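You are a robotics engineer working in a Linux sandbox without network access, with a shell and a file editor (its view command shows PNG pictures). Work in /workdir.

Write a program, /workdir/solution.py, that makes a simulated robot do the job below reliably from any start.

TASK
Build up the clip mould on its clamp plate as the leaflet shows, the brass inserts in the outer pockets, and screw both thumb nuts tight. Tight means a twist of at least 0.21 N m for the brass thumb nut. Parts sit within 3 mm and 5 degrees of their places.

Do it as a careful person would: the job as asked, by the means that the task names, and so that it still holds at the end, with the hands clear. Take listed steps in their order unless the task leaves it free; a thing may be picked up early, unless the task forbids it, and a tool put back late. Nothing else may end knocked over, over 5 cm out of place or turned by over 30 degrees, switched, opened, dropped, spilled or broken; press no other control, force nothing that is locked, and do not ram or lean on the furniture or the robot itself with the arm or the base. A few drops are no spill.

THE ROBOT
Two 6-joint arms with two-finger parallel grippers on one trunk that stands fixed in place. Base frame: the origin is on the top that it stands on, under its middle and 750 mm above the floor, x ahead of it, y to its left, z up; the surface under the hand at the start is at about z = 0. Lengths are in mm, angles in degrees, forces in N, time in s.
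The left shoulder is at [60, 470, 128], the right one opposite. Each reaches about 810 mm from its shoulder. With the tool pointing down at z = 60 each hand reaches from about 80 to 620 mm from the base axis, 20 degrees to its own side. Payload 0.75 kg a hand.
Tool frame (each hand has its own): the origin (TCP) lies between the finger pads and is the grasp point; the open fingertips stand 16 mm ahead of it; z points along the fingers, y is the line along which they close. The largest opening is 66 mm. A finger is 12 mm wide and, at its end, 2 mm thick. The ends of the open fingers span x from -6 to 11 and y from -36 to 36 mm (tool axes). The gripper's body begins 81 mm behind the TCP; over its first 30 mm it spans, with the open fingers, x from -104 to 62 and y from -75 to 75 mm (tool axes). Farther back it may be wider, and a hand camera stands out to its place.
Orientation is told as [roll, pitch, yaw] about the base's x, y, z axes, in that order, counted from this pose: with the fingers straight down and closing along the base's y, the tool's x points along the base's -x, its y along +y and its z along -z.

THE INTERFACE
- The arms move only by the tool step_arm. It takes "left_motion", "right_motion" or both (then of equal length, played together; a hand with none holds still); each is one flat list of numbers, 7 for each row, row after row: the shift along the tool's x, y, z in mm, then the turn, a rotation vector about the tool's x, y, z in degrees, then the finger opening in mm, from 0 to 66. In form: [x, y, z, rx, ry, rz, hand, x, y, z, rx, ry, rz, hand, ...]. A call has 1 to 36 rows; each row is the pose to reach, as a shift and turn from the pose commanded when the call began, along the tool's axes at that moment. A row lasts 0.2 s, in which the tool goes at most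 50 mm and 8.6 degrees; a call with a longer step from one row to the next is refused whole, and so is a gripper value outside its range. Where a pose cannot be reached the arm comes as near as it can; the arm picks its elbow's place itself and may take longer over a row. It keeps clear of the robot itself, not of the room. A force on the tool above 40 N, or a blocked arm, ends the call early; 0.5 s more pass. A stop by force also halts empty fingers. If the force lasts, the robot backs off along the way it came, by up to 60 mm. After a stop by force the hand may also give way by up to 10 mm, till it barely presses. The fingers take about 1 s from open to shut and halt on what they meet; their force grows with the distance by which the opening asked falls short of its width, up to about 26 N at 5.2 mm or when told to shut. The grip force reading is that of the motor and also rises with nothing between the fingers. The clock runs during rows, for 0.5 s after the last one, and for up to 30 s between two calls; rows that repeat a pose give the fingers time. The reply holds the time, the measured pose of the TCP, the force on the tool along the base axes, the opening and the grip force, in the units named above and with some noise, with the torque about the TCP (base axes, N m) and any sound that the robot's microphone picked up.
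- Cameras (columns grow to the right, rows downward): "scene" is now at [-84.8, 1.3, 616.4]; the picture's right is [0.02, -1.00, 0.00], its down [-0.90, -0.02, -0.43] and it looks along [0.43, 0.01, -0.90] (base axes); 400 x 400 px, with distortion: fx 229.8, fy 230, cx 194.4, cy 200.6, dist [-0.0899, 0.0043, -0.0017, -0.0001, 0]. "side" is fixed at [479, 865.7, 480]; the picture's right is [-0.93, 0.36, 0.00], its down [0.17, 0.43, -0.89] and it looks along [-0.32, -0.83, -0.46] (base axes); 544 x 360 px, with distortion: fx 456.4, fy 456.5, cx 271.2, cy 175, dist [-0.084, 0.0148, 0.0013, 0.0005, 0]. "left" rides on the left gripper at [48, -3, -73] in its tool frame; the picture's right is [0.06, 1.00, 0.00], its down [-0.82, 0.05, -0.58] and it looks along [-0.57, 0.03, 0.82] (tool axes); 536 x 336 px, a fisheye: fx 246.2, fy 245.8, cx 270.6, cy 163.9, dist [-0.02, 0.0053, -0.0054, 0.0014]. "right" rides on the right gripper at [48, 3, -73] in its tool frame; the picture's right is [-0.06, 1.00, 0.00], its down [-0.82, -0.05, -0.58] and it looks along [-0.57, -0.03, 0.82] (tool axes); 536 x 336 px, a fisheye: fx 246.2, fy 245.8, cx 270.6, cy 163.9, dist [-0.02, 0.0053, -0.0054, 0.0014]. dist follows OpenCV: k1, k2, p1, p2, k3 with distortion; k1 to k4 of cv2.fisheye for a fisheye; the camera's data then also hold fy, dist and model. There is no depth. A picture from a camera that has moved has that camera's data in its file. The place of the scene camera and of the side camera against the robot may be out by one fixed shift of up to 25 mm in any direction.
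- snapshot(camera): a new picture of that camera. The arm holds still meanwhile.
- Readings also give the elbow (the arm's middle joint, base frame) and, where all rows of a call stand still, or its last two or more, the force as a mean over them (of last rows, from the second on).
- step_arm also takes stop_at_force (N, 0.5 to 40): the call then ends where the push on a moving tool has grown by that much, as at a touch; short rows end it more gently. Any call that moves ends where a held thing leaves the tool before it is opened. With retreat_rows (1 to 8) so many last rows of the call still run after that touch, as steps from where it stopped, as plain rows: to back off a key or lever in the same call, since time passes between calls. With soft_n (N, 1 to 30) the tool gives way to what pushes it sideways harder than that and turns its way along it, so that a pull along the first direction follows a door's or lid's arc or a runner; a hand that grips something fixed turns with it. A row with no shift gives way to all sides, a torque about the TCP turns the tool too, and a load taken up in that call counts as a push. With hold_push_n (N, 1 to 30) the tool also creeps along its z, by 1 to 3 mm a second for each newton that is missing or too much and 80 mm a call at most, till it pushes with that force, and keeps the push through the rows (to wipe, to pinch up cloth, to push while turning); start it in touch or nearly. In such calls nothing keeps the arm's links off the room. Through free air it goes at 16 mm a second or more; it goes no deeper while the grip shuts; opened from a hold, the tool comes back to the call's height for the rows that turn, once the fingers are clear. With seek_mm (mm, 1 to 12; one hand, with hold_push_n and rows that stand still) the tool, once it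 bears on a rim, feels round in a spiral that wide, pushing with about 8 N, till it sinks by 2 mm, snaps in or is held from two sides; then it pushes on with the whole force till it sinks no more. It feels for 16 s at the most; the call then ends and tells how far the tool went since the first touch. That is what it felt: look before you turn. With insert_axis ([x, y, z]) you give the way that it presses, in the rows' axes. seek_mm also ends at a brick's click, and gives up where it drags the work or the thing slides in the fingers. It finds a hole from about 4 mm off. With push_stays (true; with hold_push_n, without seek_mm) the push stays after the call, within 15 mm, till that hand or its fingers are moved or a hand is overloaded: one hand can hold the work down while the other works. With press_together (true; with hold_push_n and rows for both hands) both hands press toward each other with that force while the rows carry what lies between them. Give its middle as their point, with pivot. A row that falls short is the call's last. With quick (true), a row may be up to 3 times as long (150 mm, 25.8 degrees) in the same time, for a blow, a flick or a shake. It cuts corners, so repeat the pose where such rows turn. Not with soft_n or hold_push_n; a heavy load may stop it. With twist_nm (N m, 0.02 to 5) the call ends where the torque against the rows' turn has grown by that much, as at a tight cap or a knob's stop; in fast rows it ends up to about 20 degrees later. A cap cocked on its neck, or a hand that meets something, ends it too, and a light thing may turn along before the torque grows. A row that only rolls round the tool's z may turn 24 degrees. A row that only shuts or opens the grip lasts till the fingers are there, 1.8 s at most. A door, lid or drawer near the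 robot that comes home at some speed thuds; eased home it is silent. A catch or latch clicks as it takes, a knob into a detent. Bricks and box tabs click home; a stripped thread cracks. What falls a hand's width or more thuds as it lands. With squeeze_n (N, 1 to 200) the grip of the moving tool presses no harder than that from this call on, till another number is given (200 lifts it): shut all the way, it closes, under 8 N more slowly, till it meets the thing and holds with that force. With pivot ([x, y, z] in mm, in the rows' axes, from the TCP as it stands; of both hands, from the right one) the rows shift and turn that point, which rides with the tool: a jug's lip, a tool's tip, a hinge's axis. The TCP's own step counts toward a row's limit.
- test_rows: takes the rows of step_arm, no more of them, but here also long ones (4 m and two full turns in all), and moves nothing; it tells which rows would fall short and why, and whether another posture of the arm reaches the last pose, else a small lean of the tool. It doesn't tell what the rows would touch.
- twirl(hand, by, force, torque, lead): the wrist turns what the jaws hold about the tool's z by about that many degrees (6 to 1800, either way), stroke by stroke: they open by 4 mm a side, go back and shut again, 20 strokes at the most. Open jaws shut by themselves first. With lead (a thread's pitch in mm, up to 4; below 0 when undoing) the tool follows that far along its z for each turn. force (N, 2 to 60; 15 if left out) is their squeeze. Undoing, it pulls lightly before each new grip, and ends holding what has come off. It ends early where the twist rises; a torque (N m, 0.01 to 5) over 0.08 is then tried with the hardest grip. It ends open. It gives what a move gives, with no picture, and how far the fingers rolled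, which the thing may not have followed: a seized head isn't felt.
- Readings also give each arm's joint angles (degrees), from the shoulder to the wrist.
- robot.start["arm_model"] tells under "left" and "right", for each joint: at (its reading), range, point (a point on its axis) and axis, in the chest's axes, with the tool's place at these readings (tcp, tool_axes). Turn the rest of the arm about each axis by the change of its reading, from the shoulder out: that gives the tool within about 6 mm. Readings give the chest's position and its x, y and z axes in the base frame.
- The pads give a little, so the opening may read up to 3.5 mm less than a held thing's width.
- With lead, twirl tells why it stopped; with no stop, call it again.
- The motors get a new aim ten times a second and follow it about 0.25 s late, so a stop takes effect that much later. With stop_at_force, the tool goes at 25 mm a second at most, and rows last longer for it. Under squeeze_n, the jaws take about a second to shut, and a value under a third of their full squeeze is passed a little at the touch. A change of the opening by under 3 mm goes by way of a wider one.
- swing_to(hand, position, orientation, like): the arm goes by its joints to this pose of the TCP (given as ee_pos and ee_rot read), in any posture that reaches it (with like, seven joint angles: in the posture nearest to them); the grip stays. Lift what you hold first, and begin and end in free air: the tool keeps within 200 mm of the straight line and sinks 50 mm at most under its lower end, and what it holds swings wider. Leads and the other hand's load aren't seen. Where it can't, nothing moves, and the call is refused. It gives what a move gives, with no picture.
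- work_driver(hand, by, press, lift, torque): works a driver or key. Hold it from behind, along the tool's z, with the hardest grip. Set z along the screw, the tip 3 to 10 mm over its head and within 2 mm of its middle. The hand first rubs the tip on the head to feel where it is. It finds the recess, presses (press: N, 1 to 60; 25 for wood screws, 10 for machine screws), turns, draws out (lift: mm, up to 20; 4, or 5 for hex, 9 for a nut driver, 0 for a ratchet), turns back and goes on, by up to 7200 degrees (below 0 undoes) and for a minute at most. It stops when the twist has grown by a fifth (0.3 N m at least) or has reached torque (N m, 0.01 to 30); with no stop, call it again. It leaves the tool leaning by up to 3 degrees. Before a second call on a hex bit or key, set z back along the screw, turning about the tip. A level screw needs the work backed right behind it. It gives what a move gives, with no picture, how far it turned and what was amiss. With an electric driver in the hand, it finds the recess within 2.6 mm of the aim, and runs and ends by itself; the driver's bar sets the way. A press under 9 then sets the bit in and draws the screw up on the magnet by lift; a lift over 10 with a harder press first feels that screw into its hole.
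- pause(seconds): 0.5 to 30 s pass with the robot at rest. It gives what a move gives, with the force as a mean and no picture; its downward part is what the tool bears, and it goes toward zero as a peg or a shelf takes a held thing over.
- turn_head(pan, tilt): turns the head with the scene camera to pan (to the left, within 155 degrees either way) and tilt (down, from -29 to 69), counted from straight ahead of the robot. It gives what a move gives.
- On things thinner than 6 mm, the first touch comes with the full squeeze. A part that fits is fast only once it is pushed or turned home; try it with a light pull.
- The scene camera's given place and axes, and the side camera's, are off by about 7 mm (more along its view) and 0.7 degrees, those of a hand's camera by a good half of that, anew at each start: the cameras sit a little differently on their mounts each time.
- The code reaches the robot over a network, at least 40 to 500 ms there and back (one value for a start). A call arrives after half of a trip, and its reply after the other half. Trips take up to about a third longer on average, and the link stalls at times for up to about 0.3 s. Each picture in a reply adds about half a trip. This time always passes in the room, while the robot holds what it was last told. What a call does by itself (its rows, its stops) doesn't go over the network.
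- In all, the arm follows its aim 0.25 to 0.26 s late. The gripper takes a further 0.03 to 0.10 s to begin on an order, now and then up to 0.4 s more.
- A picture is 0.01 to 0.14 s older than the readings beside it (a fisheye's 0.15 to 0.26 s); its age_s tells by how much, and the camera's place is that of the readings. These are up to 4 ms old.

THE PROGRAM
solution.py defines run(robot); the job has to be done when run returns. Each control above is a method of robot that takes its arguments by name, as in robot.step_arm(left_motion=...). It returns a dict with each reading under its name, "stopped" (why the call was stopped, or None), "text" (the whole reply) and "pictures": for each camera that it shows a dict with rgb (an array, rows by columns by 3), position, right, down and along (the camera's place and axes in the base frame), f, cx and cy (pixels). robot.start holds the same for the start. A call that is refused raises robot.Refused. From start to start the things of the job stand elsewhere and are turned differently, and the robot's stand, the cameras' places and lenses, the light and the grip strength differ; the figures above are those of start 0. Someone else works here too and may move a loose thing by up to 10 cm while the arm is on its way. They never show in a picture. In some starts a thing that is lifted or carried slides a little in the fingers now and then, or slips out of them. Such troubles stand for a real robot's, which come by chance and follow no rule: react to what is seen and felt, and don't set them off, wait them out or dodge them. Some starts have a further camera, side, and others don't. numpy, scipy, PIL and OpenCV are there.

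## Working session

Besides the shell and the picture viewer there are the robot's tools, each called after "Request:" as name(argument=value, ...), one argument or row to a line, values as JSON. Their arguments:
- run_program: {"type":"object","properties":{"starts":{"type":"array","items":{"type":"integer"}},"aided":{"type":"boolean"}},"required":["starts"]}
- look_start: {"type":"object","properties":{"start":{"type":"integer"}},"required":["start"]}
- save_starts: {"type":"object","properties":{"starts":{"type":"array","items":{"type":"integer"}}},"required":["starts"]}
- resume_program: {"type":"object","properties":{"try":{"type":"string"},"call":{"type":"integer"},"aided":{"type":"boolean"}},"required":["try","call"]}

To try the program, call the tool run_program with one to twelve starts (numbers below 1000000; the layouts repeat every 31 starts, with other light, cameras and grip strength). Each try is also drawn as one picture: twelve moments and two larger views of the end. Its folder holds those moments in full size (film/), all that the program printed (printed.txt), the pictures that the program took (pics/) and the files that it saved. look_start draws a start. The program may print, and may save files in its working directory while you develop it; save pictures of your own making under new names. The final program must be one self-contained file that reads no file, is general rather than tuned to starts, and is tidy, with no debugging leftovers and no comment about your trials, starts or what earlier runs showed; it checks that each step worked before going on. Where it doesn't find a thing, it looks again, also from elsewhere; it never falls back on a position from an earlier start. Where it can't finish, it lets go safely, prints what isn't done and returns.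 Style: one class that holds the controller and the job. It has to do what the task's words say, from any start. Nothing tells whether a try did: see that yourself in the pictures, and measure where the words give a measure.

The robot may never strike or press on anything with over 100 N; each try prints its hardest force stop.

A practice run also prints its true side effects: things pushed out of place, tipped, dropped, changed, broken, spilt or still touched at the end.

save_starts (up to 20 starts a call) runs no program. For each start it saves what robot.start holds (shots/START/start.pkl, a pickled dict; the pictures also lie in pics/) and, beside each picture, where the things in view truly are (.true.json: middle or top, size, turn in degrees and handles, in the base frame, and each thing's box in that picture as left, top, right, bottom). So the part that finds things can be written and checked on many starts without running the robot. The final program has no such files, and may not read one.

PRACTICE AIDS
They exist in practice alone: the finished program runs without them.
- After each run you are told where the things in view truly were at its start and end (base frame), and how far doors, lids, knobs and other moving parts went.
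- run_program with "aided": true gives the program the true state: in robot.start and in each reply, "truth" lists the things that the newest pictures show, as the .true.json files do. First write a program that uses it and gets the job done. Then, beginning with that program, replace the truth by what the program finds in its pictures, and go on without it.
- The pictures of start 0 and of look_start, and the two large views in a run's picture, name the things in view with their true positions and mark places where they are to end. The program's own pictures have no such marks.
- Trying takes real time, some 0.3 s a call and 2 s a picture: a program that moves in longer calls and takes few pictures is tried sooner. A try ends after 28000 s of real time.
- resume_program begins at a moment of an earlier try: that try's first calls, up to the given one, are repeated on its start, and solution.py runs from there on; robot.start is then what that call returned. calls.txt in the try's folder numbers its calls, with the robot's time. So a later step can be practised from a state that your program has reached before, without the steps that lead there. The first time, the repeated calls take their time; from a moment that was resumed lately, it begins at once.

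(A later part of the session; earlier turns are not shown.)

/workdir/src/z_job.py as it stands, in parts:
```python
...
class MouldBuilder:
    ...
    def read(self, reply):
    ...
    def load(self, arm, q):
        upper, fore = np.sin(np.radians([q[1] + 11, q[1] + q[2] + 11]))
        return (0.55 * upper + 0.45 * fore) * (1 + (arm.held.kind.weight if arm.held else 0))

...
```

Request:
run_program(
  starts=[100,101,102,103,104,105,106,107,108,109,110,111],
)

```text
start 100: the program ran to its end; ended at 1261 s after 684 calls; force stops 0; side effects: none; picture: runs/029_start100/film.png
truly, at the start (base frame, mm): blue spacer block middle [86.0, 269.0, 17.0], turned -129.0 degrees; yellow return spring middle [277.0, 409.0, 12.0], turned -119.0 degrees; thick black washer middle [402.0, -179.0, 16.0], turned -61.0 degrees; blue spacer block middle [231.0, 251.0, 17.0], turned 21.0 degrees; yellow return spring middle [310.0, 255.0, 12.0], turned -76.0 degrees; thick black washer middle [453.0, -270.0, 16.0], turned -61.0 degrees; red ejector plate middle [34.0, 133.0, 29.0], turned -72.0 degrees; pocketed core plate middle [432.0, 224.0, 9.0], turned -93.0 degrees; brass core insert middle [225.0, -206.0, 8.0], turned -96.0 degrees; black core insert middle [305.0, -152.0, 8.0], turned -111.0 degrees; black core insert middle [173.0, -161.0, 8.0], turned -87.0 degrees; brass core insert middle [199.0, -259.0, 8.0], turned -98.0 degrees; cavity cover plate middle [431.0, 44.0, 11.0], turned 88.0 degrees; copper sprue bush middle [195.0, -9.0, 12.0], turned 89.0 degrees; steel locating ring middle [372.0, -100.0, 5.0], turned -24.0 degrees; brass thumb nut middle [334.0, -358.0, 9.0], turned 84.0 degrees
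truly, at the end (base frame, mm): blue spacer block middle [265.0, 66.0, 33.0], turned -90.0 degrees; thick black washer middle [264.0, 66.0, 92.0], turned 6.0 degrees; blue spacer block middle [265.0, -66.0, 33.0], turned 90.0 degrees; yellow return spring middle [245.0, 0.0, 38.0], turned 134.0 degrees; thick black washer middle [265.0, -66.0, 92.0], turned -31.0 degrees; red ejector plate middle [265.0, 0.0, 45.0], turned -90.0 degrees; pocketed core plate middle [265.0, 0.0, 59.0], turned -90.0 degrees; brass core insert middle [266.0, 42.0, 68.0], turned 90.0 degrees; black core insert middle [266.0, -16.0, 68.0], turned -90.0 degrees; black core insert middle [265.0, 18.0, 68.0], turned -90.0 degrees; brass core insert middle [265.0, -41.0, 68.0], turned -90.0 degrees; cavity cover plate middle [265.0, 0.0, 79.0], turned -90.0 degrees; copper sprue bush middle [265.0, -1.0, 91.0], turned -80.0 degrees; steel locating ring middle [265.0, 0.0, 95.0], turned -23.0 degrees; brass thumb nut middle [265.0, 66.0, 103.0], turned 159.0 degrees; brass thumb nut middle [265.0, -66.0, 103.0], turned -15.0 degrees
The mould is built up and both thumb nuts are tight.

start 101: the program ran to its end; ended at 1357 s after 676 calls; force stops 0; side effects: none; picture: runs/029_start101/film.png
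truly, at the start (base frame, mm): blue spacer block middle [420.0, 155.0, 17.0], turned -151.0 degrees; yellow return spring middle [223.0, 219.0, 12.0], turned -154.0 degrees; thick black washer middle [431.0, -163.0, 16.0], turned -98.0 degrees; blue spacer block middle [73.0, 143.0, 17.0], turned 128.0 degrees; yellow return spring middle [348.0, 189.0, 12.0], turned -6.0 degrees; thick black washer middle [417.0, -266.0, 16.0], turned -98.0 degrees; red ejector plate middle [140.0, 281.0, 29.0], turned 54.0 degrees; pocketed core plate middle [369.0, 333.0, 9.0], turned -87.0 degrees; brass core insert middle [105.0, -15.0, 8.0], turned -96.0 degrees; black core insert middle [301.0, -82.0, 8.0], turned -98.0 degrees; black core insert middle [194.0, -196.0, 8.0], turned -100.0 degrees; brass core insert middle [264.0, -194.0, 8.0], turned 159.0 degrees; cavity cover plate middle [319.0, 25.0, 11.0], turned 91.0 degrees; copper sprue bush middle [87.0, -225.0, 12.0], turned -134.0 degrees; steel locating ring middle [275.0, -311.0, 5.0], turned -118.0 degrees; brass thumb nut middle [170.0, -343.0, 9.0], turned 172.0 degrees
truly, at the end (base frame, mm): blue spacer block middle [215.0, -16.0, 33.0], turned 90.0 degrees; yellow return spring middle [235.0, 50.0, 38.0], turned -94.0 degrees; thick black washer middle [216.0, 116.0, 92.0], turned 19.0 degrees; blue spacer block middle [215.0, 116.0, 33.0], turned 90.0 degrees; yellow return spring middle [196.0, 50.0, 38.0], turned -156.0 degrees; thick black washer middle [214.0, -16.0, 92.0], turned -10.0 degrees; red ejector plate middle [215.0, 50.0, 45.0], turned 90.0 degrees; pocketed core plate middle [215.0, 50.0, 59.0], turned -90.0 degrees; brass core insert middle [215.0, 91.0, 68.0], turned -90.0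 degrees; black core insert middle [215.0, 67.0, 68.0], turned -90.0 degrees; black core insert middle [215.0, 33.0, 68.0], turned -90.0 degrees; brass core insert middle [215.0, 9.0, 68.0], turned -89.0 degrees; cavity cover plate middle [215.0, 50.0, 79.0], turned 90.0 degrees; copper sprue bush middle [215.0, 50.0, 91.0], turned -135.0 degrees; steel locating ring middle [215.0, 50.0, 95.0], turned 151.0 degrees; brass thumb nut middle [215.0, 116.0, 103.0], turned -131.0 degrees
The mould is built up and both thumb nuts are tight.

start 102: the program ran to its end; ended at 1326 s after 652 calls; force stops 0; side effects: none; picture: runs/029_start102/film.png
truly, at the start (base frame, mm): blue spacer block middle [475.0, -37.0, 17.0], turned -175.0 degrees; yellow return spring middle [401.0, 46.0, 12.0], turned -70.0 degrees; thick black washer middle [437.0, -280.0, 16.0], turned -80.0 degrees; blue spacer block middle [155.0, -107.0, 17.0], turned -150.0 degrees; yellow return spring middle [294.0, 285.0, 12.0], turned 96.0 degrees; thick black washer middle [456.0, -382.0, 16.0], turned -80.0 degrees; red ejector plate middle [365.0, 152.0, 29.0], turned -11.0 degrees; pocketed core plate middle [423.0, 255.0, 9.0], turned -7.0 degrees; brass core insert middle [168.0, -173.0, 8.0], turned -69.0 degrees; black core insert middle [302.0, -222.0, 8.0], turned -90.0 degrees; black core insert middle [113.0, -263.0, 8.0], turned -123.0 degrees; brass core insert middle [328.0, -275.0, 8.0], turned -73.0 degrees; cavity cover plate middle [382.0, -66.0, 11.0], turned -64.0 degrees; copper sprue bush middle [355.0, -182.0, 12.0], turned -153.0 degrees; steel locating ring middle [77.0, -154.0, 5.0], turned -89.0 degrees; brass thumb nut middle [249.0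, -438.0, 9.0], turned 99.0 degrees
truly, at the end (base frame, mm): blue spacer block middle [265.0, 16.0, 33.0], turned -90.0 degrees; yellow return spring middle [284.0, -50.0, 38.0], turned 78.0 degrees; thick black washer middle [265.0, 16.0, 92.0], turned -113.0 degrees; blue spacer block middle [265.0, -116.0, 33.0], turned -90.0 degrees; yellow return spring middle [247.0, -50.0, 38.0], turned -55.0 degrees; thick black washer middle [265.0, -117.0, 92.0], turned -19.0 degrees; red ejector plate middle [265.0, -50.0, 45.0], turned 90.0 degrees; pocketed core plate middle [265.0, -50.0, 59.0], turned -90.0 degrees; brass core insert middle [266.0, -91.0, 68.0], turned -90.0 degrees; black core insert middle [265.0, -33.0, 68.0], turned -90.0 degrees; black core insert middle [266.0, -67.0, 68.0], turned -90.0 degrees; brass core insert middle [266.0, -9.0, 68.0], turned -90.0 degrees; cavity cover plate middle [265.0, -50.0, 79.0], turned -90.0 degrees; copper sprue bush middle [265.0, -51.0, 91.0], turned -152.0 degrees; steel locating ring middle [265.0, -51.0, 95.0], turned -119.0 degrees; brass thumb nut middle [265.0, 16.0, 103.0], turned -71.0 degrees
The mould is built up and both thumb nuts are tight.

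start 103: the program ran to its end; ended at 1369 s after 784 calls; force stops 0; side effects: none; picture: runs/029_start103/film.png
truly, at the start (base frame, mm): blue spacer block middle [158.0, 340.0, 17.0], turned 173.0 degrees; yellow return spring middle [238.0, 243.0, 12.0], turned -86.0 degrees; thick black washer middle [420.0, -79.0, 16.0], turned -71.0 degrees; blue spacer block middle [439.0, 193.0, 17.0], turned 65.0 degrees; yellow return spring middle [149.0, 118.0, 12.0], turned 70.0 degrees; thick black washer middle [453.0, -177.0, 16.0], turned -71.0 degrees; red ejector plate middle [325.0, 322.0, 29.0], turned 22.0 degrees; pocketed core plate middle [547.0, 428.0, 9.0], turned -120.0 degrees; brass core insert middle [212.0, -43.0, 8.0], turned -83.0 degrees; black core insert middle [178.0, -88.0, 8.0], turned -83.0 degrees; black core insert middle [116.0, -56.0, 8.0], turned -76.0 degrees; brass core insert middle [241.0, -112.0, 8.0], turned -57.0 degrees; cavity cover plate middle [428.0, 65.0, 11.0], turned 99.0 degrees; copper sprue bush middle [325.0, -179.0, 12.0], turned 99.0 degrees; steel locating ring middle [143.0, 15.0, 5.0], turned 7.0 degrees; brass thumb nut middle [104.0, -259.0, 9.0], turned 160.0 degrees
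truly, at the end (base frame, mm): blue spacer block middle [265.0, 34.0, 33.0], turned -90.0 degrees; yellow return spring middle [285.0, 99.0, 38.0], turned -22.0 degrees; thick black washer middle [265.0, 34.0, 92.0], turned 67.0 degrees; blue spacer block middle [265.0, 166.0, 33.0], turned 90.0 degrees; yellow return spring middle [245.0, 101.0, 38.0], turned -23.0 degrees; thick black washer middle [264.0, 166.0, 92.0], turned 4.0 degrees; red ejector plate middle [265.0, 100.0, 45.0], turned -90.0 degrees; pocketed core plate middle [265.0, 100.0, 59.0], turned 90.0 degrees; brass core insert middle [265.0, 59.0, 68.0], turned -90.0 degrees; black core insert middle [264.0, 118.0, 68.0], turned -91.0 degrees; black core insert middle [264.0, 83.0, 68.0], turned -91.0 degrees; brass core insert middle [264.0, 141.0, 68.0], turned -91.0 degrees; cavity cover plate middle [265.0, 100.0, 79.0], turned -90.0 degrees; copper sprue bush middle [265.0, 100.0, 91.0], turned -171.0 degrees; steel locating ring middle [264.0, 99.0, 95.0], turned 8.0 degrees; brass thumb nut middle [265.0, 166.0, 103.0], turned -168.0 degrees
The mould is built up and both thumb nuts are tight.

start 104: the program ran to its end; ended at 1352 s after 761 calls; force stops 0; side effects: none; picture: runs/029_start104/film.png
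truly, at the start (base frame, mm): blue spacer block middle [232.0, 411.0, 17.0], turned 82.0 degrees; yellow return spring middle [383.0, 602.0, 12.0], turned -66.0 degrees; thick black washer middle [467.0, -35.0, 16.0], turned -91.0 degrees; blue spacer block middle [311.0, 408.0, 17.0], turned -54.0 degrees; yellow return spring middle [228.0, 587.0, 12.0], turned -24.0 degrees; thick black washer middle [465.0, -139.0, 16.0], turned -91.0 degrees; red ejector plate middle [172.0, 146.0, 29.0], turned 103.0 degrees; pocketed core plate middle [422.0, 337.0, 9.0], turned -89.0 degrees; brass core insert middle [195.0, 20.0, 8.0], turned -82.0 degrees; black core insert middle [266.0, -17.0, 8.0], turned -115.0 degrees; black core insert middle [168.0, -152.0, 8.0], turned 146.0 degrees; brass core insert middle [238.0, -125.0, 8.0], turned -9.0 degrees; cavity cover plate middle [439.0, 153.0, 11.0], turned 67.0 degrees; copper sprue bush middle [187.0, -43.0, 12.0], turned -12.0 degrees; steel locating ring middle [56.0, 136.0, 5.0], turned -79.0 degrees; brass thumb nut middle [392.0, -45.0, 9.0], turned -118.0 degrees
truly, at the end (base frame, mm): blue spacer block middle [265.0, 266.0, 33.0], turned 90.0 degrees; yellow return spring middle [285.0, 200.0, 38.0], turned -97.0 degrees; thick black washer middle [265.0, 265.0, 92.0], turned 65.0 degrees; blue spacer block middle [265.0, 134.0, 33.0], turned -90.0 degrees; yellow return spring middle [246.0, 201.0, 38.0], turned 125.0 degrees; thick black washer middle [265.0, 134.0, 92.0], turned 27.0 degrees; red ejector plate middle [265.0, 200.0, 45.0], turned 90.0 degrees; pocketed core plate middle [265.0, 200.0, 59.0], turned -90.0 degrees; brass core insert middle [265.0, 159.0, 68.0], turned -90.0 degrees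; black core insert middle [265.0, 183.0, 68.0], turned -90.0 degrees; black core insert middle [265.0, 217.0, 68.0], turned 90.0 degrees; brass core insert middle [266.0, 241.0, 68.0], turned -90.0 degrees; cavity cover plate middle [265.0, 200.0, 79.0], turned 90.0 degrees; copper sprue bush middle [265.0, 200.0, 91.0], turned -12.0 degrees; steel locating ring middle [266.0, 199.0, 95.0], turned -78.0 degrees; brass thumb nut middle [265.0, 134.0, 103.0], turned -92.0 degrees
The mould is built up and both thumb nuts are tight.

start 105: the program ran to its end; ended at 1584 s after 682 calls; force stops 0; side effects: none; picture: runs/029_start105/film.png
truly, at the start (base frame, mm): blue spacer block middle [527.0, 357.0, 17.0], turned -163.0 degrees; yellow return spring middle [364.0, 181.0, 12.0], turned -73.0 degrees; thick black washer middle [438.0, -203.0, 16.0], turned -103.0 degrees; blue spacer block middle [117.0, 101.0, 17.0], turned 56.0 degrees; yellow return spring middle [242.0, 169.0, 12.0], turned -103.0 degrees; thick black washer middle [414.0, -304.0, 16.0], turned -103.0 degrees; red ejector plate middle [193.0, 360.0, 29.0], turned 58.0 degrees; pocketed core plate middle [444.0, 269.0, 9.0], turned -100.0 degrees; brass core insert middle [195.0, -155.0, 8.0], turned 124.0 degrees; black core insert middle [292.0, -173.0, 8.0], turned -106.0 degrees; black core insert middle [351.0, -143.0, 8.0], turned -63.0 degrees; brass core insert middle [344.0, -208.0, 8.0], turned -142.0 degrees; cavity cover plate middle [383.0, -12.0, 11.0], turned 63.0 degrees; copper sprue bush middle [435.0, -390.0, 12.0], turned 159.0 degrees; steel locating ring middle [602.0, -253.0, 5.0], turned 34.0 degrees; brass thumb nut middle [347.0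, -362.0, 9.0], turned 78.0 degrees
truly, at the end (base frame, mm): blue spacer block middle [265.0, 66.0, 33.0], turned 90.0 degrees; yellow return spring middle [285.0, 0.0, 38.0], turned -42.0 degrees; thick black washer middle [265.0, 66.0, 92.0], turned 6.0 degrees; blue spacer block middle [265.0, -66.0, 33.0], turned 90.0 degrees; yellow return spring middle [246.0, 0.0, 38.0], turned 138.0 degrees; thick black washer middle [264.0, -66.0, 92.0], turned -53.0 degrees; red ejector plate middle [265.0, 0.0, 45.0], turned 90.0 degrees; pocketed core plate middle [265.0, 0.0, 59.0], turned -90.0 degrees; brass core insert middle [266.0, 41.0, 68.0], turned -90.0 degrees; black core insert middle [265.0, -17.0, 68.0], turned -90.0 degrees; black core insert middle [265.0, 17.0, 68.0], turned -90.0 degrees; brass core insert middle [265.0, -41.0, 68.0], turned -90.0 degrees; cavity cover plate middle [265.0, 0.0, 79.0], turned 90.0 degrees; copper sprue bush middle [265.0, 0.0, 91.0], turned -140.0 degrees; steel locating ring middle [266.0, 1.0, 95.0], turned -116.0 degrees; brass thumb nut middle [265.0, -66.0, 103.0], turned 87.0 degrees
The mould is built up and both thumb nuts are tight.

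start 106: the program ran to its end; ended at 1707 s after 725 calls; force stops 0; side effects: none; picture: runs/029_start106/film.png
truly, at the start (base frame, mm): blue spacer block middle [309.0, 17.0, 17.0], turned 26.0 degrees; yellow return spring middle [111.0, 47.0, 12.0], turned 5.0 degrees; thick black washer middle [354.0, -161.0, 16.0], turned -67.0 degrees; blue spacer block middle [57.0, 203.0, 17.0], turned 151.0 degrees; yellow return spring middle [311.0, 146.0, 12.0], turned 166.0 degrees; thick black washer middle [394.0, -257.0, 16.0], turned -67.0 degrees; red ejector plate middle [255.0, 284.0, 29.0], turned -15.0 degrees; pocketed core plate middle [406.0, 291.0, 9.0], turned -87.0 degrees; brass core insert middle [278.0, -173.0, 8.0], turned -137.0 degrees; black core insert middle [314.0, -78.0, 8.0], turned -131.0 degrees; black core insert middle [172.0, -258.0, 8.0], turned -69.0 degrees; brass core insert middle [287.0, -227.0, 8.0], turned -104.0 degrees; cavity cover plate middle [411.0, -24.0, 11.0], turned -78.0 degrees; copper sprue bush middle [136.0, -167.0, 12.0], turned 64.0 degrees; steel locating ring middle [370.0, -420.0, 5.0], turned 29.0 degrees; brass thumb nut middle [196.0, -327.0, 9.0], turned 168.0 degrees
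truly, at the end (base frame, mm): blue spacer block middle [215.0, 66.0, 33.0], turned 90.0 degrees; yellow return spring middle [236.0, 0.0, 38.0], turned -70.0 degrees; thick black washer middle [354.0, -161.0, 16.0], turned -67.0 degrees; blue spacer block middle [215.0, -66.0, 33.0], turned -90.0 degrees; thick black washer middle [394.0, -257.0, 16.0], turned -67.0 degrees; red ejector plate middle [215.0, 0.0, 45.0], turned -90.0 degrees; pocketed core plate middle [215.0, 0.0, 59.0], turned -90.0 degrees; brass core insert middle [215.0, -41.0, 68.0], turned -90.0 degrees; black core insert middle [215.0, 17.0, 68.0], turned -90.0 degrees; black core insert middle [215.0, -17.0, 68.0], turned -90.0 degrees; brass core insert middle [215.0, 41.0, 68.0], turned -90.0 degrees; cavity cover plate middle [360.0, 57.0, 11.0], turned -60.0 degrees; copper sprue bush middle [136.0, -167.0, 12.0], turned 64.0 degrees; steel locating ring middle [370.0, -420.0, 5.0], turned 29.0 degrees; brass thumb nut middle [196.0, -327.0, 9.0], turned 168.0 degrees; brass thumb nut middle [255.0, -348.0, 9.0], turned -106.0 degrees
Gave up: it would not work. Not in place: 1 x cover plate, 1 x sprue bush, 1 x locating ring, 2 x washer, 2 x thumb nut. Thumb nuts not tight: 2.

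start 107: the program ran to its end; ended at 1533 s after 731 calls; force stops 1, the hardest at 60 N; side effects: none; picture: runs/029_start107/film.png
truly, at the start (base frame, mm): blue spacer block middle [75.0, 295.0, 17.0], turned 96.0 degrees; yellow return spring middle [134.0, 239.0, 12.0], turned -100.0 degrees; thick black washer middle [444.0, -102.0, 16.0], turned -83.0 degrees; blue spacer block middle [611.0, 284.0, 17.0], turned -16.0 degrees; yellow return spring middle [178.0, 262.0, 12.0], turned -111.0 degrees; thick black washer middle [457.0, -205.0, 16.0], turned -83.0 degrees; red ejector plate middle [334.0, 383.0, 29.0], turned -40.0 degrees; pocketed core plate middle [450.0, 300.0, 9.0], turned -87.0 degrees; brass core insert middle [107.0, -87.0, 8.0], turned 62.0 degrees; black core insert middle [349.0, -184.0, 8.0], turned -163.0 degrees; black core insert middle [105.0, -141.0, 8.0], turned -62.0 degrees; brass core insert middle [416.0, -285.0, 8.0], turned 1.0 degrees; cavity cover plate middle [399.0, 93.0, 11.0], turned -72.0 degrees; copper sprue bush middle [405.0, -38.0, 12.0], turned -66.0 degrees; steel locating ring middle [151.0, 30.0, 5.0], turned -122.0 degrees; brass thumb nut middle [343.0, -347.0, 9.0], turned 107.0 degrees
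truly, at the end (base frame, mm): blue spacer block middle [265.0, 116.0, 33.0], turned 90.0 degrees; yellow return spring middle [246.0, 49.0, 38.0], turned 155.0 degrees; thick black washer middle [265.0, -15.0, 92.0], turned -24.0 degrees; blue spacer block middle [265.0, -16.0, 33.0], turned 90.0 degrees; yellow return spring middle [285.0, 49.0, 38.0], turned -52.0 degrees; thick black washer middle [265.0, 115.0, 92.0], turned 38.0 degrees; red ejector plate middle [265.0, 50.0, 45.0], turned -90.0 degrees; pocketed core plate middle [265.0, 50.0, 59.0], turned -90.0 degrees; brass core insert middle [265.0, 9.0, 68.0], turned 90.0 degrees; black core insert middle [265.0, 33.0, 68.0], turned 90.0 degrees; black core insert middle [265.0, 67.0, 68.0], turned -90.0 degrees; brass core insert middle [265.0, 91.0, 68.0], turned 90.0 degrees; cavity cover plate middle [265.0, 50.0, 79.0], turned -90.0 degrees; copper sprue bush middle [265.0, 49.0, 91.0], turned 114.0 degrees; steel locating ring middle [265.0, 49.0, 95.0], turned -122.0 degrees; brass thumb nut middle [265.0, 116.0, 103.0], turned 151.0 degrees
The mould is built up and both thumb nuts are tight.

start 108: the program ran to its end; ended at 1165 s after 682 calls; force stops 0; side effects: none; picture: runs/029_start108/film.png
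truly, at the start (base frame, mm): blue spacer block middle [376.0, 262.0, 17.0], turned 56.0 degrees; yellow return spring middle [169.0, 209.0, 12.0], turned -36.0 degrees; thick black washer middle [399.0, -185.0, 16.0], turned -91.0 degrees; blue spacer block middle [151.0, 280.0, 17.0], turned 17.0 degrees; yellow return spring middle [121.0, 19.0, 12.0], turned 40.0 degrees; thick black washer middle [397.0, -289.0, 16.0], turned -91.0 degrees; red ejector plate middle [366.0, 110.0, 29.0], turned -40.0 degrees; pocketed core plate middle [495.0, 266.0, 9.0], turned 112.0 degrees; brass core insert middle [225.0, -208.0, 8.0], turned -95.0 degrees; black core insert middle [325.0, -194.0, 8.0], turned -88.0 degrees; black core insert middle [93.0, -295.0, 8.0], turned -103.0 degrees; brass core insert middle [232.0, -252.0, 8.0], turned -91.0 degrees; cavity cover plate middle [367.0, -53.0, 11.0], turned -80.0 degrees; copper sprue bush middle [292.0, -356.0, 12.0], turned -80.0 degrees; steel locating ring middle [99.0, -95.0, 5.0], turned -164.0 degrees; brass thumb nut middle [213.0, -350.0, 9.0], turned -83.0 degrees
truly, at the end (base frame, mm): blue spacer block middle [215.0, 16.0, 33.0], turned 90.0 degrees; yellow return spring middle [196.0, -50.0, 38.0], turned -157.0 degrees; thick black washer middle [215.0, 15.0, 92.0], turned -4.0 degrees; blue spacer block middle [215.0, -116.0, 33.0], turned 90.0 degrees; yellow return spring middle [235.0, -50.0, 38.0], turned -50.0 degrees; thick black washer middle [215.0, -117.0, 92.0], turned -33.0 degrees; red ejector plate middle [215.0, -50.0, 45.0], turned -90.0 degrees; pocketed core plate middle [215.0, -50.0, 59.0], turned -90.0 degrees; brass core insert middle [215.0, -91.0, 68.0], turned -90.0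 degrees; black core insert middle [215.0, -33.0, 68.0], turned -90.0 degrees; black core insert middle [215.0, -67.0, 68.0], turned -90.0 degrees; brass core insert middle [215.0, -9.0, 68.0], turned -90.0 degrees; cavity cover plate middle [215.0, -50.0, 79.0], turned -90.0 degrees; copper sprue bush middle [215.0, -50.0, 91.0], turned -47.0 degrees; steel locating ring middle [216.0, -50.0, 95.0], turned -164.0 degrees; brass thumb nut middle [215.0, 16.0, 103.0], turned -120.0 degrees
The mould is built up and both thumb nuts are tight.

start 109: the program ran to its end; ended at 1312 s after 635 calls; force stops 0; side effects: none; picture: runs/029_start109/film.png
truly, at the start (base frame, mm): blue spacer block middle [314.0, 413.0, 17.0], turned 16.0 degrees; yellow return spring middle [472.0, 327.0, 12.0], turned -9.0 degrees; thick black washer middle [455.0, -172.0, 16.0], turned -101.0 degrees; blue spacer block middle [188.0, -53.0, 17.0], turned -10.0 degrees; yellow return spring middle [183.0, 79.0, 12.0], turned 138.0 degrees; thick black washer middle [435.0, -274.0, 16.0], turned -101.0 degrees; red ejector plate middle [208.0, 345.0, 29.0], turned 16.0 degrees; pocketed core plate middle [422.0, 201.0, 9.0], turned 52.0 degrees; brass core insert middle [232.0, -141.0, 8.0], turned 110.0 degrees; black core insert middle [289.0, -209.0, 8.0], turned -91.0 degrees; black core insert middle [237.0, -187.0, 8.0], turned -88.0 degrees; brass core insert middle [341.0, -291.0, 8.0], turned 83.0 degrees; cavity cover plate middle [417.0, -37.0, 11.0], turned -28.0 degrees; copper sprue bush middle [345.0, -390.0, 12.0], turned -71.0 degrees; steel locating ring middle [160.0, -196.0, 5.0], turned 96.0 degrees; brass thumb nut middle [172.0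, -309.0, 9.0], turned 164.0 degrees
truly, at the end (base frame, mm): blue spacer block middle [265.0, 66.0, 33.0], turned -90.0 degrees; yellow return spring middle [246.0, 0.0, 38.0], turned -159.0 degrees; thick black washer middle [265.0, 66.0, 92.0], turned 5.0 degrees; blue spacer block middle [265.0, -66.0, 33.0], turned 90.0 degrees; yellow return spring middle [285.0, -1.0, 38.0], turned -158.0 degrees; thick black washer middle [265.0, -66.0, 92.0], turned -52.0 degrees; red ejector plate middle [265.0, 0.0, 45.0], turned -90.0 degrees; pocketed core plate middle [265.0, 0.0, 59.0], turned -90.0 degrees; brass core insert middle [265.0, -41.0, 68.0], turned 90.0 degrees; black core insert middle [265.0, -17.0, 68.0], turned -90.0 degrees; black core insert middle [265.0, 17.0, 68.0], turned -90.0 degrees; brass core insert middle [266.0, 41.0, 68.0], turned -90.0 degrees; cavity cover plate middle [265.0, 0.0, 79.0], turned -90.0 degrees; copper sprue bush middle [265.0, -1.0, 91.0], turned -41.0 degrees; steel locating ring middle [265.0, -1.0, 95.0], turned 127.0 degrees; brass thumb nut middle [265.0, 66.0, 103.0], turned -146.0 degrees
The mould is built up and both thumb nuts are tight.

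start 110: the program ran to its end; ended at 1498 s after 700 calls; force stops 0; side effects: none; picture: runs/029_start110/film.png
truly, at the start (base frame, mm): blue spacer block middle [135.0, 223.0, 17.0], turned -82.0 degrees; yellow return spring middle [313.0, 350.0, 12.0], turned -109.0 degrees; thick black washer middle [446.0, 70.0, 16.0], turned -82.0 degrees; blue spacer block middle [165.0, 334.0, 17.0], turned -107.0 degrees; yellow return spring middle [208.0, 241.0, 12.0], turned 3.0 degrees; thick black washer middle [461.0, -33.0, 16.0], turned -82.0 degrees; red ejector plate middle [342.0, 473.0, 29.0], turned 23.0 degrees; pocketed core plate middle [159.0, 602.0, 9.0], turned 164.0 degrees; brass core insert middle [140.0, 22.0, 8.0], turned -89.0 degrees; black core insert middle [345.0, 66.0, 8.0], turned -98.0 degrees; black core insert middle [111.0, 76.0, 8.0], turned -74.0 degrees; brass core insert middle [240.0, -85.0, 8.0], turned 161.0 degrees; cavity cover plate middle [441.0, 211.0, 11.0], turned -79.0 degrees; copper sprue bush middle [347.0, 135.0, 12.0], turned -68.0 degrees; steel locating ring middle [454.0, -150.0, 5.0], turned 79.0 degrees; brass thumb nut middle [111.0, -133.0, 9.0], turned -10.0 degrees
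truly, at the end (base frame, mm): blue spacer block middle [265.0, 134.0, 33.0], turned -90.0 degrees; yellow return spring middle [286.0, 199.0, 38.0], turned -72.0 degrees; thick black washer middle [265.0, 135.0, 92.0], turned 68.0 degrees; blue spacer block middle [265.0, 266.0, 33.0], turned -90.0 degrees; yellow return spring middle [246.0, 199.0, 38.0], turned -175.0 degrees; thick black washer middle [265.0, 266.0, 92.0], turned 36.0 degrees; red ejector plate middle [265.0, 200.0, 45.0], turned -90.0 degrees; pocketed core plate middle [265.0, 200.0, 59.0], turned 90.0 degrees; brass core insert middle [266.0, 159.0, 68.0], turned -90.0 degrees; black core insert middle [265.0, 217.0, 68.0], turned -90.0 degrees; black core insert middle [266.0, 183.0, 68.0], turned -90.0 degrees; brass core insert middle [265.0, 241.0, 68.0], turned -90.0 degrees; cavity cover plate middle [265.0, 200.0, 79.0], turned -90.0 degrees; copper sprue bush middle [266.0, 200.0, 91.0], turned 53.0 degrees; steel locating ring middle [266.0, 200.0, 95.0], turned 138.0 degrees; brass thumb nut middle [265.0, 266.0, 103.0], turned 29.0 degrees
The mould is built up and both thumb nuts are tight.

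start 111: the program ran to its end; ended at 1219 s after 660 calls; force stops 0; side effects: none; picture: runs/029_start111/film.png
truly, at the start (base frame, mm): blue spacer block middle [80.0, 309.0, 17.0], turned -124.0 degrees; yellow return spring middle [411.0, 166.0, 12.0], turned 29.0 degrees; thick black washer middle [390.0, -183.0, 16.0], turned -79.0 degrees; blue spacer block middle [110.0, 82.0, 17.0], turned -107.0 degrees; yellow return spring middle [121.0, 192.0, 12.0], turned -98.0 degrees; thick black washer middle [409.0, -285.0, 16.0], turned -79.0 degrees; red ejector plate middle [392.0, 82.0, 29.0], turned -167.0 degrees; pocketed core plate middle [284.0, 189.0, 9.0], turned 176.0 degrees; brass core insert middle [81.0, -89.0, 8.0], turned -82.0 degrees; black core insert middle [259.0, -161.0, 8.0], turned -98.0 degrees; black core insert middle [125.0, -143.0, 8.0], turned 172.0 degrees; brass core insert middle [131.0, -235.0, 8.0], turned -59.0 degrees; cavity cover plate middle [360.0, -59.0, 11.0], turned -91.0 degrees; copper sprue bush middle [94.0, -355.0, 12.0], turned 53.0 degrees; steel locating ring middle [299.0, -395.0, 5.0], turned 37.0 degrees; brass thumb nut middle [166.0, -306.0, 9.0], turned -74.0 degrees
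truly, at the end (base frame, mm): blue spacer block middle [215.0, -66.0, 33.0], turned 90.0 degrees; yellow return spring middle [196.0, -1.0, 38.0], turned -111.0 degrees; thick black washer middle [215.0, 67.0, 92.0], turned 95.0 degrees; blue spacer block middle [215.0, 66.0, 33.0], turned -90.0 degrees; yellow return spring middle [234.0, 0.0, 38.0], turned -35.0 degrees; thick black washer middle [216.0, -66.0, 92.0], turned 2.0 degrees; red ejector plate middle [215.0, 0.0, 45.0], turned 90.0 degrees; pocketed core plate middle [215.0, 0.0, 59.0], turned 90.0 degrees; brass core insert middle [215.0, -42.0, 68.0], turned -90.0 degrees; black core insert middle [216.0, 17.0, 68.0], turned -90.0 degrees; black core insert middle [216.0, -17.0, 68.0], turned -90.0 degrees; brass core insert middle [215.0, 40.0, 68.0], turned -90.0 degrees; cavity cover plate middle [215.0, 0.0, 79.0], turned -90.0 degrees; copper sprue bush middle [215.0, 0.0, 91.0], turned 50.0 degrees; steel locating ring middle [215.0, 0.0, 95.0], turned 128.0 degrees; brass thumb nut middle [215.0, -66.0, 103.0], turned -95.0 degrees
The mould is built up and both thumb nuts are tight.
```

View /workdir/runs/029_start106/film.png

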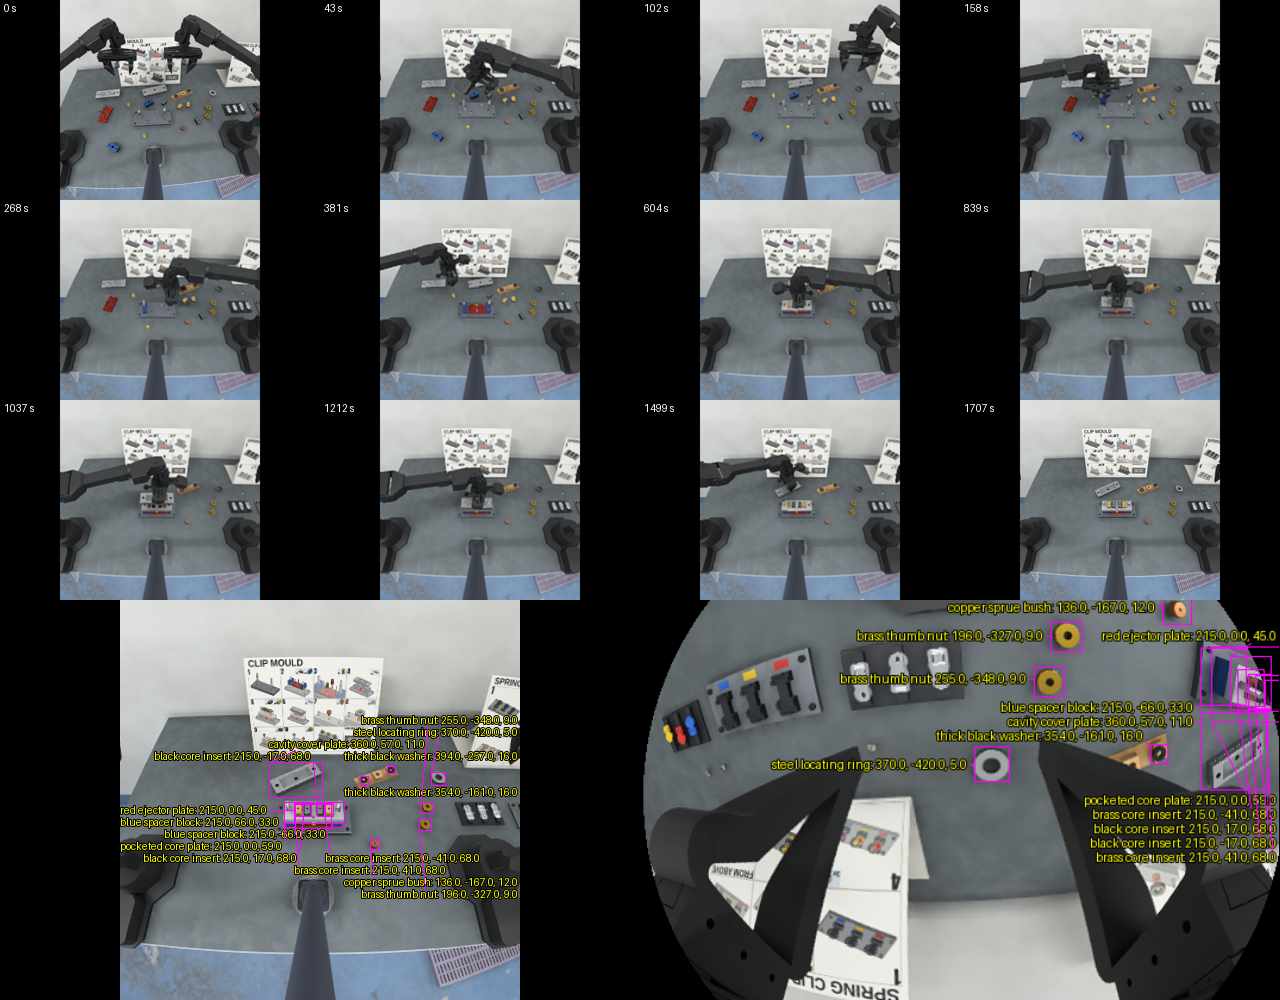

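```bash
cd /workdir; ls runs/029_start106 runs/029_start106/pics | head -20; wc -l runs/029_start106/calls.txt; sed -n 300,420p runs/029_start106/calls.txt | cut -c1-200; grep -n -i "stop\|thud" runs/029_start107/calls.txt | cut -c1-300 | head
```

```text
runs/029_start106:
calls.txt
film
film.png
pics
printed.txt
solution.py

runs/029_start106/pics:
000_left.json
000_left.png
000_right.json
000_right.png
000_scene.json
000_scene.png
000_side.json
000_side.png
005_scene.json
005_scene.png
008_left.json
725 runs/029_start106/calls.txt
300 632.1 s step_arm
301 634.3 s step_arm
302 634.4 s snapshot
303 640.8 s step_arm
304 641.8 s step_arm
305 643.7 s step_arm
306 645.1 s step_arm
307 649.3 s step_arm
308 653.1 s step_arm
309 653.3 s snapshot
310 659.3 s step_arm
311 659.4 s snapshot
312 664.3 s step_arm
313 664.4 s snapshot
314 669.2 s step_arm
315 669.3 s snapshot
316 671.0 s step_arm
317 671.8 s step_arm
318 672.6 s step_arm
319 673.5 s step_arm
320 674.3 s step_arm
321 675.1 s step_arm
322 676.3 s step_arm
323 678.4 s step_arm
324 678.5 s snapshot
325 685.6 s step_arm
326 685.7 s snapshot
327 688.5 s step_arm
328 690.2 s step_arm
329 690.3 s snapshot
330 691.2 s step_arm
331 692.2 s step_arm
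332 694.3 s step_arm
333 695.9 s step_arm
334 697.5 s step_arm
335 699.3 s step_arm
336 706.0 s step_arm
337 712.7 s step_arm
338 719.3 s step_arm
339 720.4 s step_arm
340 723.0 s step_arm
341 726.5 s step_arm
342 726.5 s snapshot
343 729.8 s step_arm
344 731.5 s step_arm
345 731.6 s snapshot
346 732.6 s step_arm
347 733.5 s step_arm
348 735.1 s step_arm
349 736.7 s step_arm
350 738.3 s step_arm
351 740.2 s step_arm
352 746.8 s step_arm
353 753.4 s step_arm
354 760.0 s step_arm
355 761.1 s step_arm
356 763.7 s step_arm
357 764.7 s step_arm
358 766.5 s step_arm
359 769.7 s step_arm
360 769.8 s snapshot
361 772.7 s step_arm
362 774.3 s step_arm
363 774.4 s snapshot
364 776.6 s step_arm
365 778.2 s step_arm
366 779.8 s step_arm
367 786.5 s step_arm
368 788.3 s step_arm
369 794.9 s step_arm
370 801.5 s step_arm
371 808.2 s step_arm
372 809.2 s step_arm
373 811.8 s step_arm
374 815.3 s step_arm
375 815.4 s snapshot
376 818.7 s step_arm
377 820.3 s step_arm
378 820.4 s snapshot
379 822.4 s step_arm
380 829.2 s step_arm
381 830.6 s step_arm
382 832.4 s step_arm
383 839.0 s step_arm
384 840.9 s step_arm
385 847.5 s step_arm
386 854.1 s step_arm
387 860.8 s step_arm
388 861.8 s step_arm
389 864.4 s step_arm
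390 865.4 s step_arm
391 867.2 s step_arm
392 872.9 s step_arm
393 873.0 s snapshot
394 875.9 s step_arm
395 877.7 s step_arm
396 878.7 s step_arm
397 880.1 s step_arm
398 883.2 s step_arm
399 885.3 s step_arm
400 885.4 s snapshot
401 891.6 s step_arm
402 891.7 s snapshot
403 893.4 s step_arm
404 894.4 s step_arm
405 895.2 s step_arm
406 896.1 s step_arm
407 897.3 s step_arm
408 899.3 s step_arm
409 899.4 s snapshot
410 906.3 s step_arm
411 906.4 s snapshot
412 909.7 s step_arm
413 911.3 s step_arm
414 911.4 s snapshot
415 913.4 s step_arm
416 915.0 s step_arm
417 916.6 s step_arm
418 923.3 s step_arm
419 924.5 s step_arm
420 926.1 s step_arm
```

```bash
cd /workdir && cat pk.py mont.py | head -40; ls runs/029_start106/pics/*.png | sed 's/.*\///' | awk -F_ '$1>270' | tr '\n' ' '; cat runs/029_start106/pics/329_right.json
```

```text
# pk.py RUN call,call,.. scale box cols : raw pictures by call number
import sys,glob,cv2,numpy as np
from mont import mont
run='/workdir/runs/'+sys.argv[1]
snaps=[int(l.split()[0]) for l in open(run+'/calls.txt') if l.split()[-1]=='snapshot']
fs={int(f.split('/')[-1].split('_')[0]):f for f in glob.glob(run+'/pics/*.png')};keys=sorted(k for k in fs if k>0)
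s=float(sys.argv[3]) if len(sys.argv)>3 else 1
box=[int(x) for x in sys.argv[4].split(',')] if len(sys.argv)>4 else (0,0,536,336)
sel=[int(x) for x in sys.argv[2].split(',')]
ims=[(255*(cv2.imread(fs[keys[snaps.index(n)]])[box[1]:box[3],box[0]:box[2]]/255.)**.8).astype(np.uint8) for n in sel]
mont([cv2.resize(im,None,fx=s,fy=s,interpolation=cv2.INTER_CUBIC) for im in ims],'/workdir/v/a.png',1,int(sys.argv[5]) if len(sys.argv)>5 else 3,labels=list(map(str,sel)))
import sys,cv2,numpy as np,glob
def mont(files,dst,s=1.0,cols=3,box=None,labels=None):
    ims=[]
    for i,f in enumerate(files):
        im=cv2.imread(f) if isinstance(f,str) else f
        if box: im=im[box[1]:box[3],box[0]:box[2]]
        im=cv2.resize(im,None,fx=s,fy=s,interpolation=cv2.INTER_CUBIC if s>=1 else cv2.INTER_AREA)
        l=labels[i] if labels else (f.split('/')[-1][:-4] if isinstance(f,str) else str(i))
        cv2.putText(im,l,(4,14),0,0.5,(0,255,255),1); ims.append(im)
    H=max(i.shape[0] for i in ims);W=max(i.shape[1] for i in ims)
    ims=[np.pad(i,((0,H-i.shape[0]),(0,W-i.shape[1]),(0,0))) for i in ims]
    while len(ims)%cols: ims.append(np.zeros_like(ims[0]))
    cv2.imwrite(dst,np.vstack([np.hstack(ims[i:i+cols]) for i in range(0,len(ims),cols)]))
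274_right.png 276_right.png 278_right.png 286_right.png 291_right.png 293_right.png 295_right.png 299_right.png 301_right.png 303_right.png 308_right.png 312_right.png 314_right.png 316_right.png 321_right.png 323_right.png 326_right.png 330_right.png 334_right.png 337_right.png 339_right.png 343_right.png 351_left.png 353_left.png 355_left.png 357_left.png 367_left.png 369_left.png 372_left.png 386_left.png 389_left.png 405_left.png 408_left.png 421_left.png 424_left.png 440_left.png 448_left.png 450_left.png 457_left.png 459_left.png 462_left.png 476_left.png 479_left.png 494_left.png 497_left.png 510_left.png 513_left.png 528_left.png 536_left.png 538_left.png 542_left.png 544_left.png 547_left.png 560_left.png 563_left.png 576_left.png 579_left.png 592_left.png 595_left.png 609_left.png 616_left.png 618_left.png 623_left.png 625_left.png 628_left.png 641_left.png 644_left.png 660_left.png 663_left.png 676_left.png 679_left.png 692_left.png 699_left.png 702_left.png 707_left.png 709_left.png 712_left.png 727_left.png 730_left.png 744_left.png 747_left.png 760_left.png 763_left.png 778_left.png cat: runs/029_start106/pics/329_right.json: No such file or directory
```

```bash
cd /workdir && python pk.py 029_start106 302,309,311,315,324,326,329,342,345,360,363,378 1 0,0,536,336 3
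```

```text
(no output)
```

View /workdir/v/a.png

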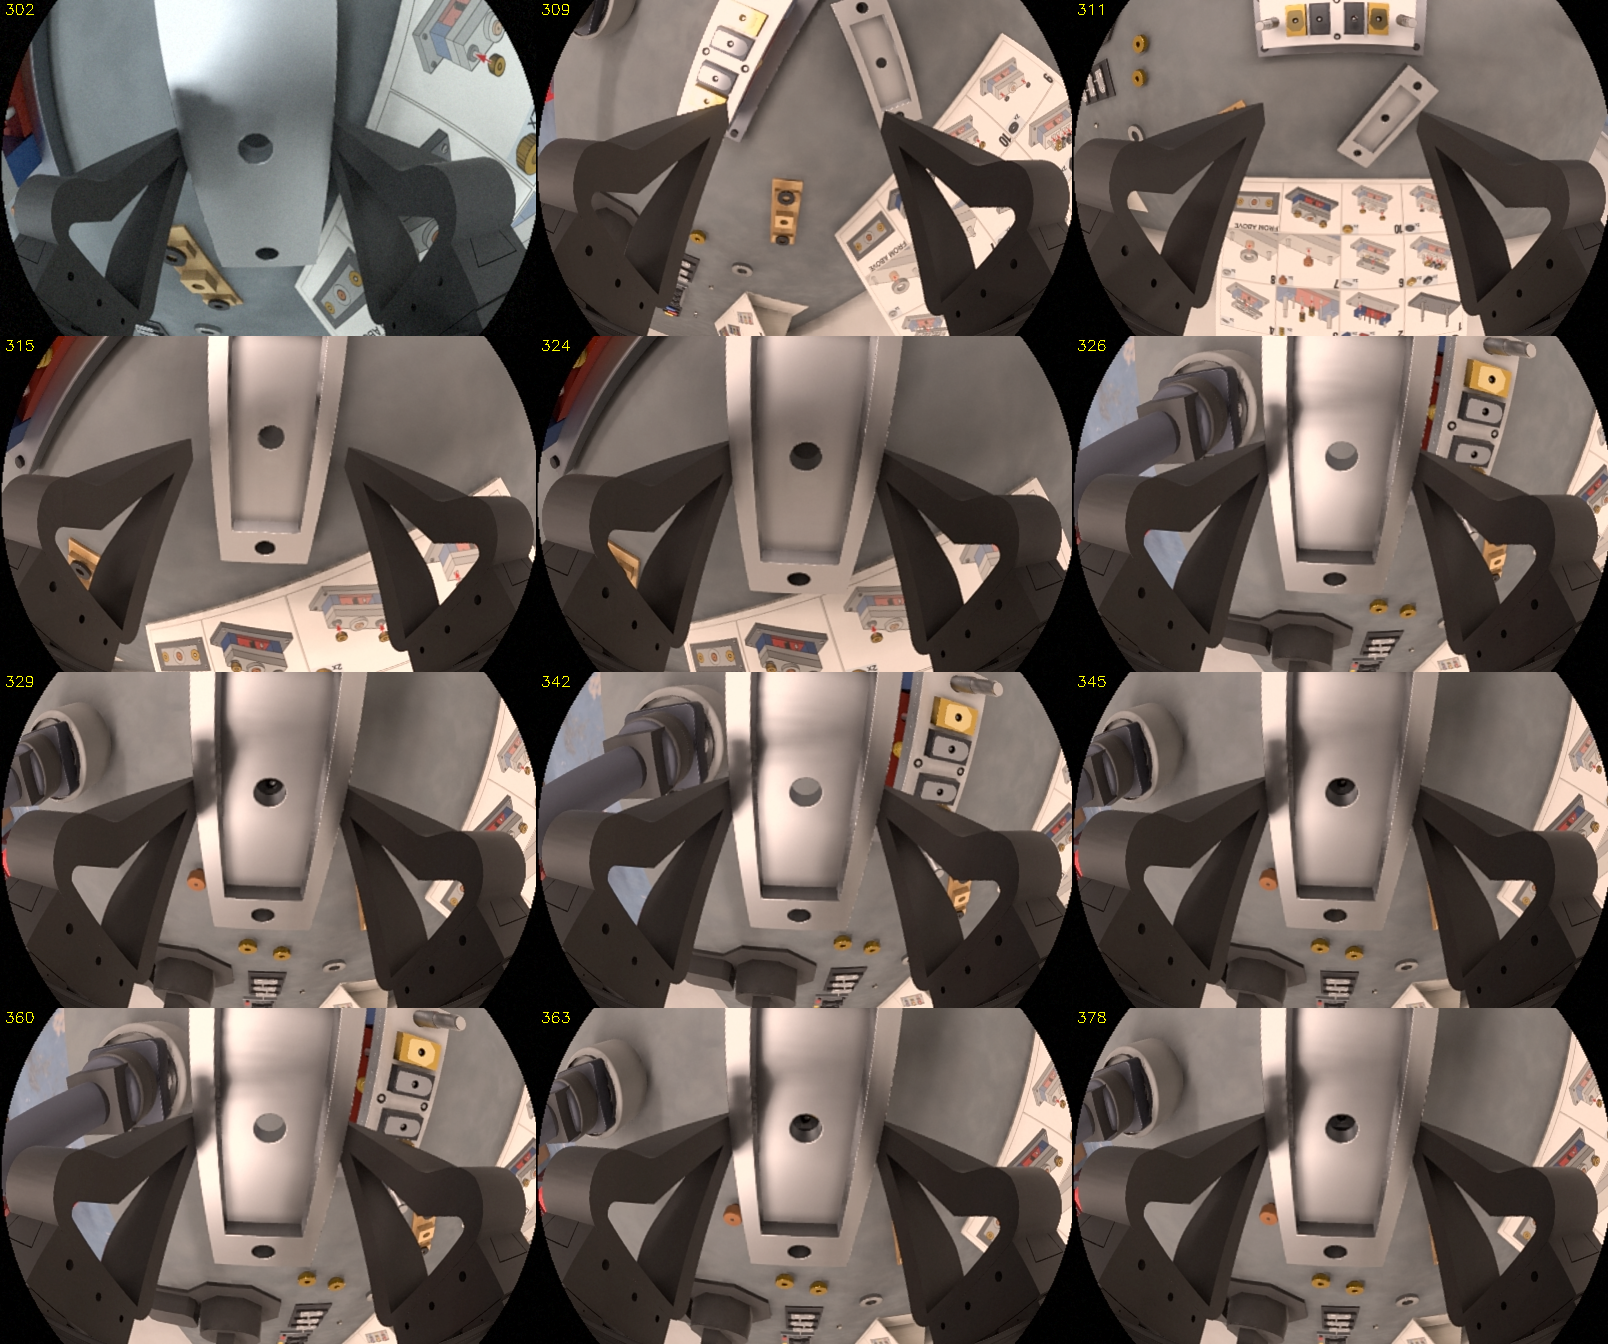

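```bash
cd /workdir && cat > st4.py <<'E'
import glob,pickle,re,numpy as np,sys
for d in sorted(glob.glob('runs/0[12]*_*')):
    try: calls,_=pickle.load(open(d+'/log.pkl','rb'))
    except Exception as e: continue
    try: txt=open(d+'/dbg.txt').read().splitlines()
    except: continue
    for i,(n,kw,rep) in enumerate(calls):
        s=rep.get('stopped') or ''
        if 'left the tool' in s:
            arm='left' if 'left hand' in s else 'right'
            part=[l.split('=====')[1] for l in txt if '=====' in l and int(l.split()[0][1:])<=i][-1:]
            prev=next((c[2] for c in calls[i-1::-1] if arm+'_ee_pos' in c[2]),None)
            # time since grip
            g=[j for j in range(i) if 'squeeze_n' in calls[j][1]]
            t=rep['clock']-calls[g[-1]][2]['clock'] if g else -1
            print(d[5:],i,part,s[11:18],len(kw.get(arm+'_motion',[]))//7,'from',np.round(prev[arm+'_ee_pos']),'at',np.round(rep[arm+'_ee_pos']),f't {t:.1f}',rep.get('heard'))
E
python st4.py
```

```text
023_start0 338 [' locating ring'] row 6 ( 6 from [ 454. -415.   19.] at [ 453. -414.   44.] t 2.1 None
023_start13 241 [' brass insert'] row 9 ( 25 from [ 288. -226.   50.] at [ 295. -190.  174.] t 4.6 None
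023_start13 256 [' brass insert'] row 1 ( 2 from [ 293. -227.   51.] at [ 293. -227.   52.] t 2.9 None
023_start13 498 [' thumb nut'] row 8 ( 21 from [ 200. -328.   47.] at [ 207. -296.  177.] t 6.1 None
023_start15 119 [' ejector plate'] row 10  20 from [369. 112.  44.] at [297.  38. 163.] t 5.4 thud
023_start3 175 [' core plate'] row 6 ( 6 from [368. 157.  22.] at [368. 156.  51.] t 2.2 None
023_start3 187 [' core plate'] row 6 ( 6 from [368. 157.  21.] at [368. 156.  51.] t 2.2 None
027_start22 167 [' core plate'] row 6 ( 6 from [336. 155.  19.] at [339. 155.  49.] t 2.5 None
027_start22 214 [' brass insert'] row 6 ( 6 from [ 230. -181.   25.] at [ 230. -182.   47.] t 2.3 None
027_start22 427 [' locating ring'] row 6 ( 6 from [ 360. -184.   18.] at [ 359. -183.   45.] t 2.2 None
027_start7 311 [' black insert'] row 6 ( 6 from [ 304. -146.   26.] at [ 303. -146.   51.] t 2.4 None
027_start7 459 [' locating ring'] row 11  14 from [372. -94.  42.] at [276.  -3. 168.] t 6.0 thud
028_start0 305 [' black insert'] row 9 ( 22 from [ 267. -270.   50.] at [ 278. -235.  177.] t 4.3 None
028_start0 317 [' black insert'] row 6 ( 6 from [ 271. -270.   27.] at [ 271. -269.   51.] t 2.1 None
028_start1 243 [' core plate'] row 7 ( 7 from [427. 308.  20.] at [429. 308.  48.] t 2.6 None
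028_start30 143 [' ejector plate'] row 7 ( 12 from [432. 296.  44.] at [431. 293. 170.] t 4.3 None
```

```bash
cd /workdir && cp solution.py old/clean_029.py && cat > solution.py <<'E'
def run(robot):
    print(robot.start['text'])
E
echo ok
```

```text
ok
```

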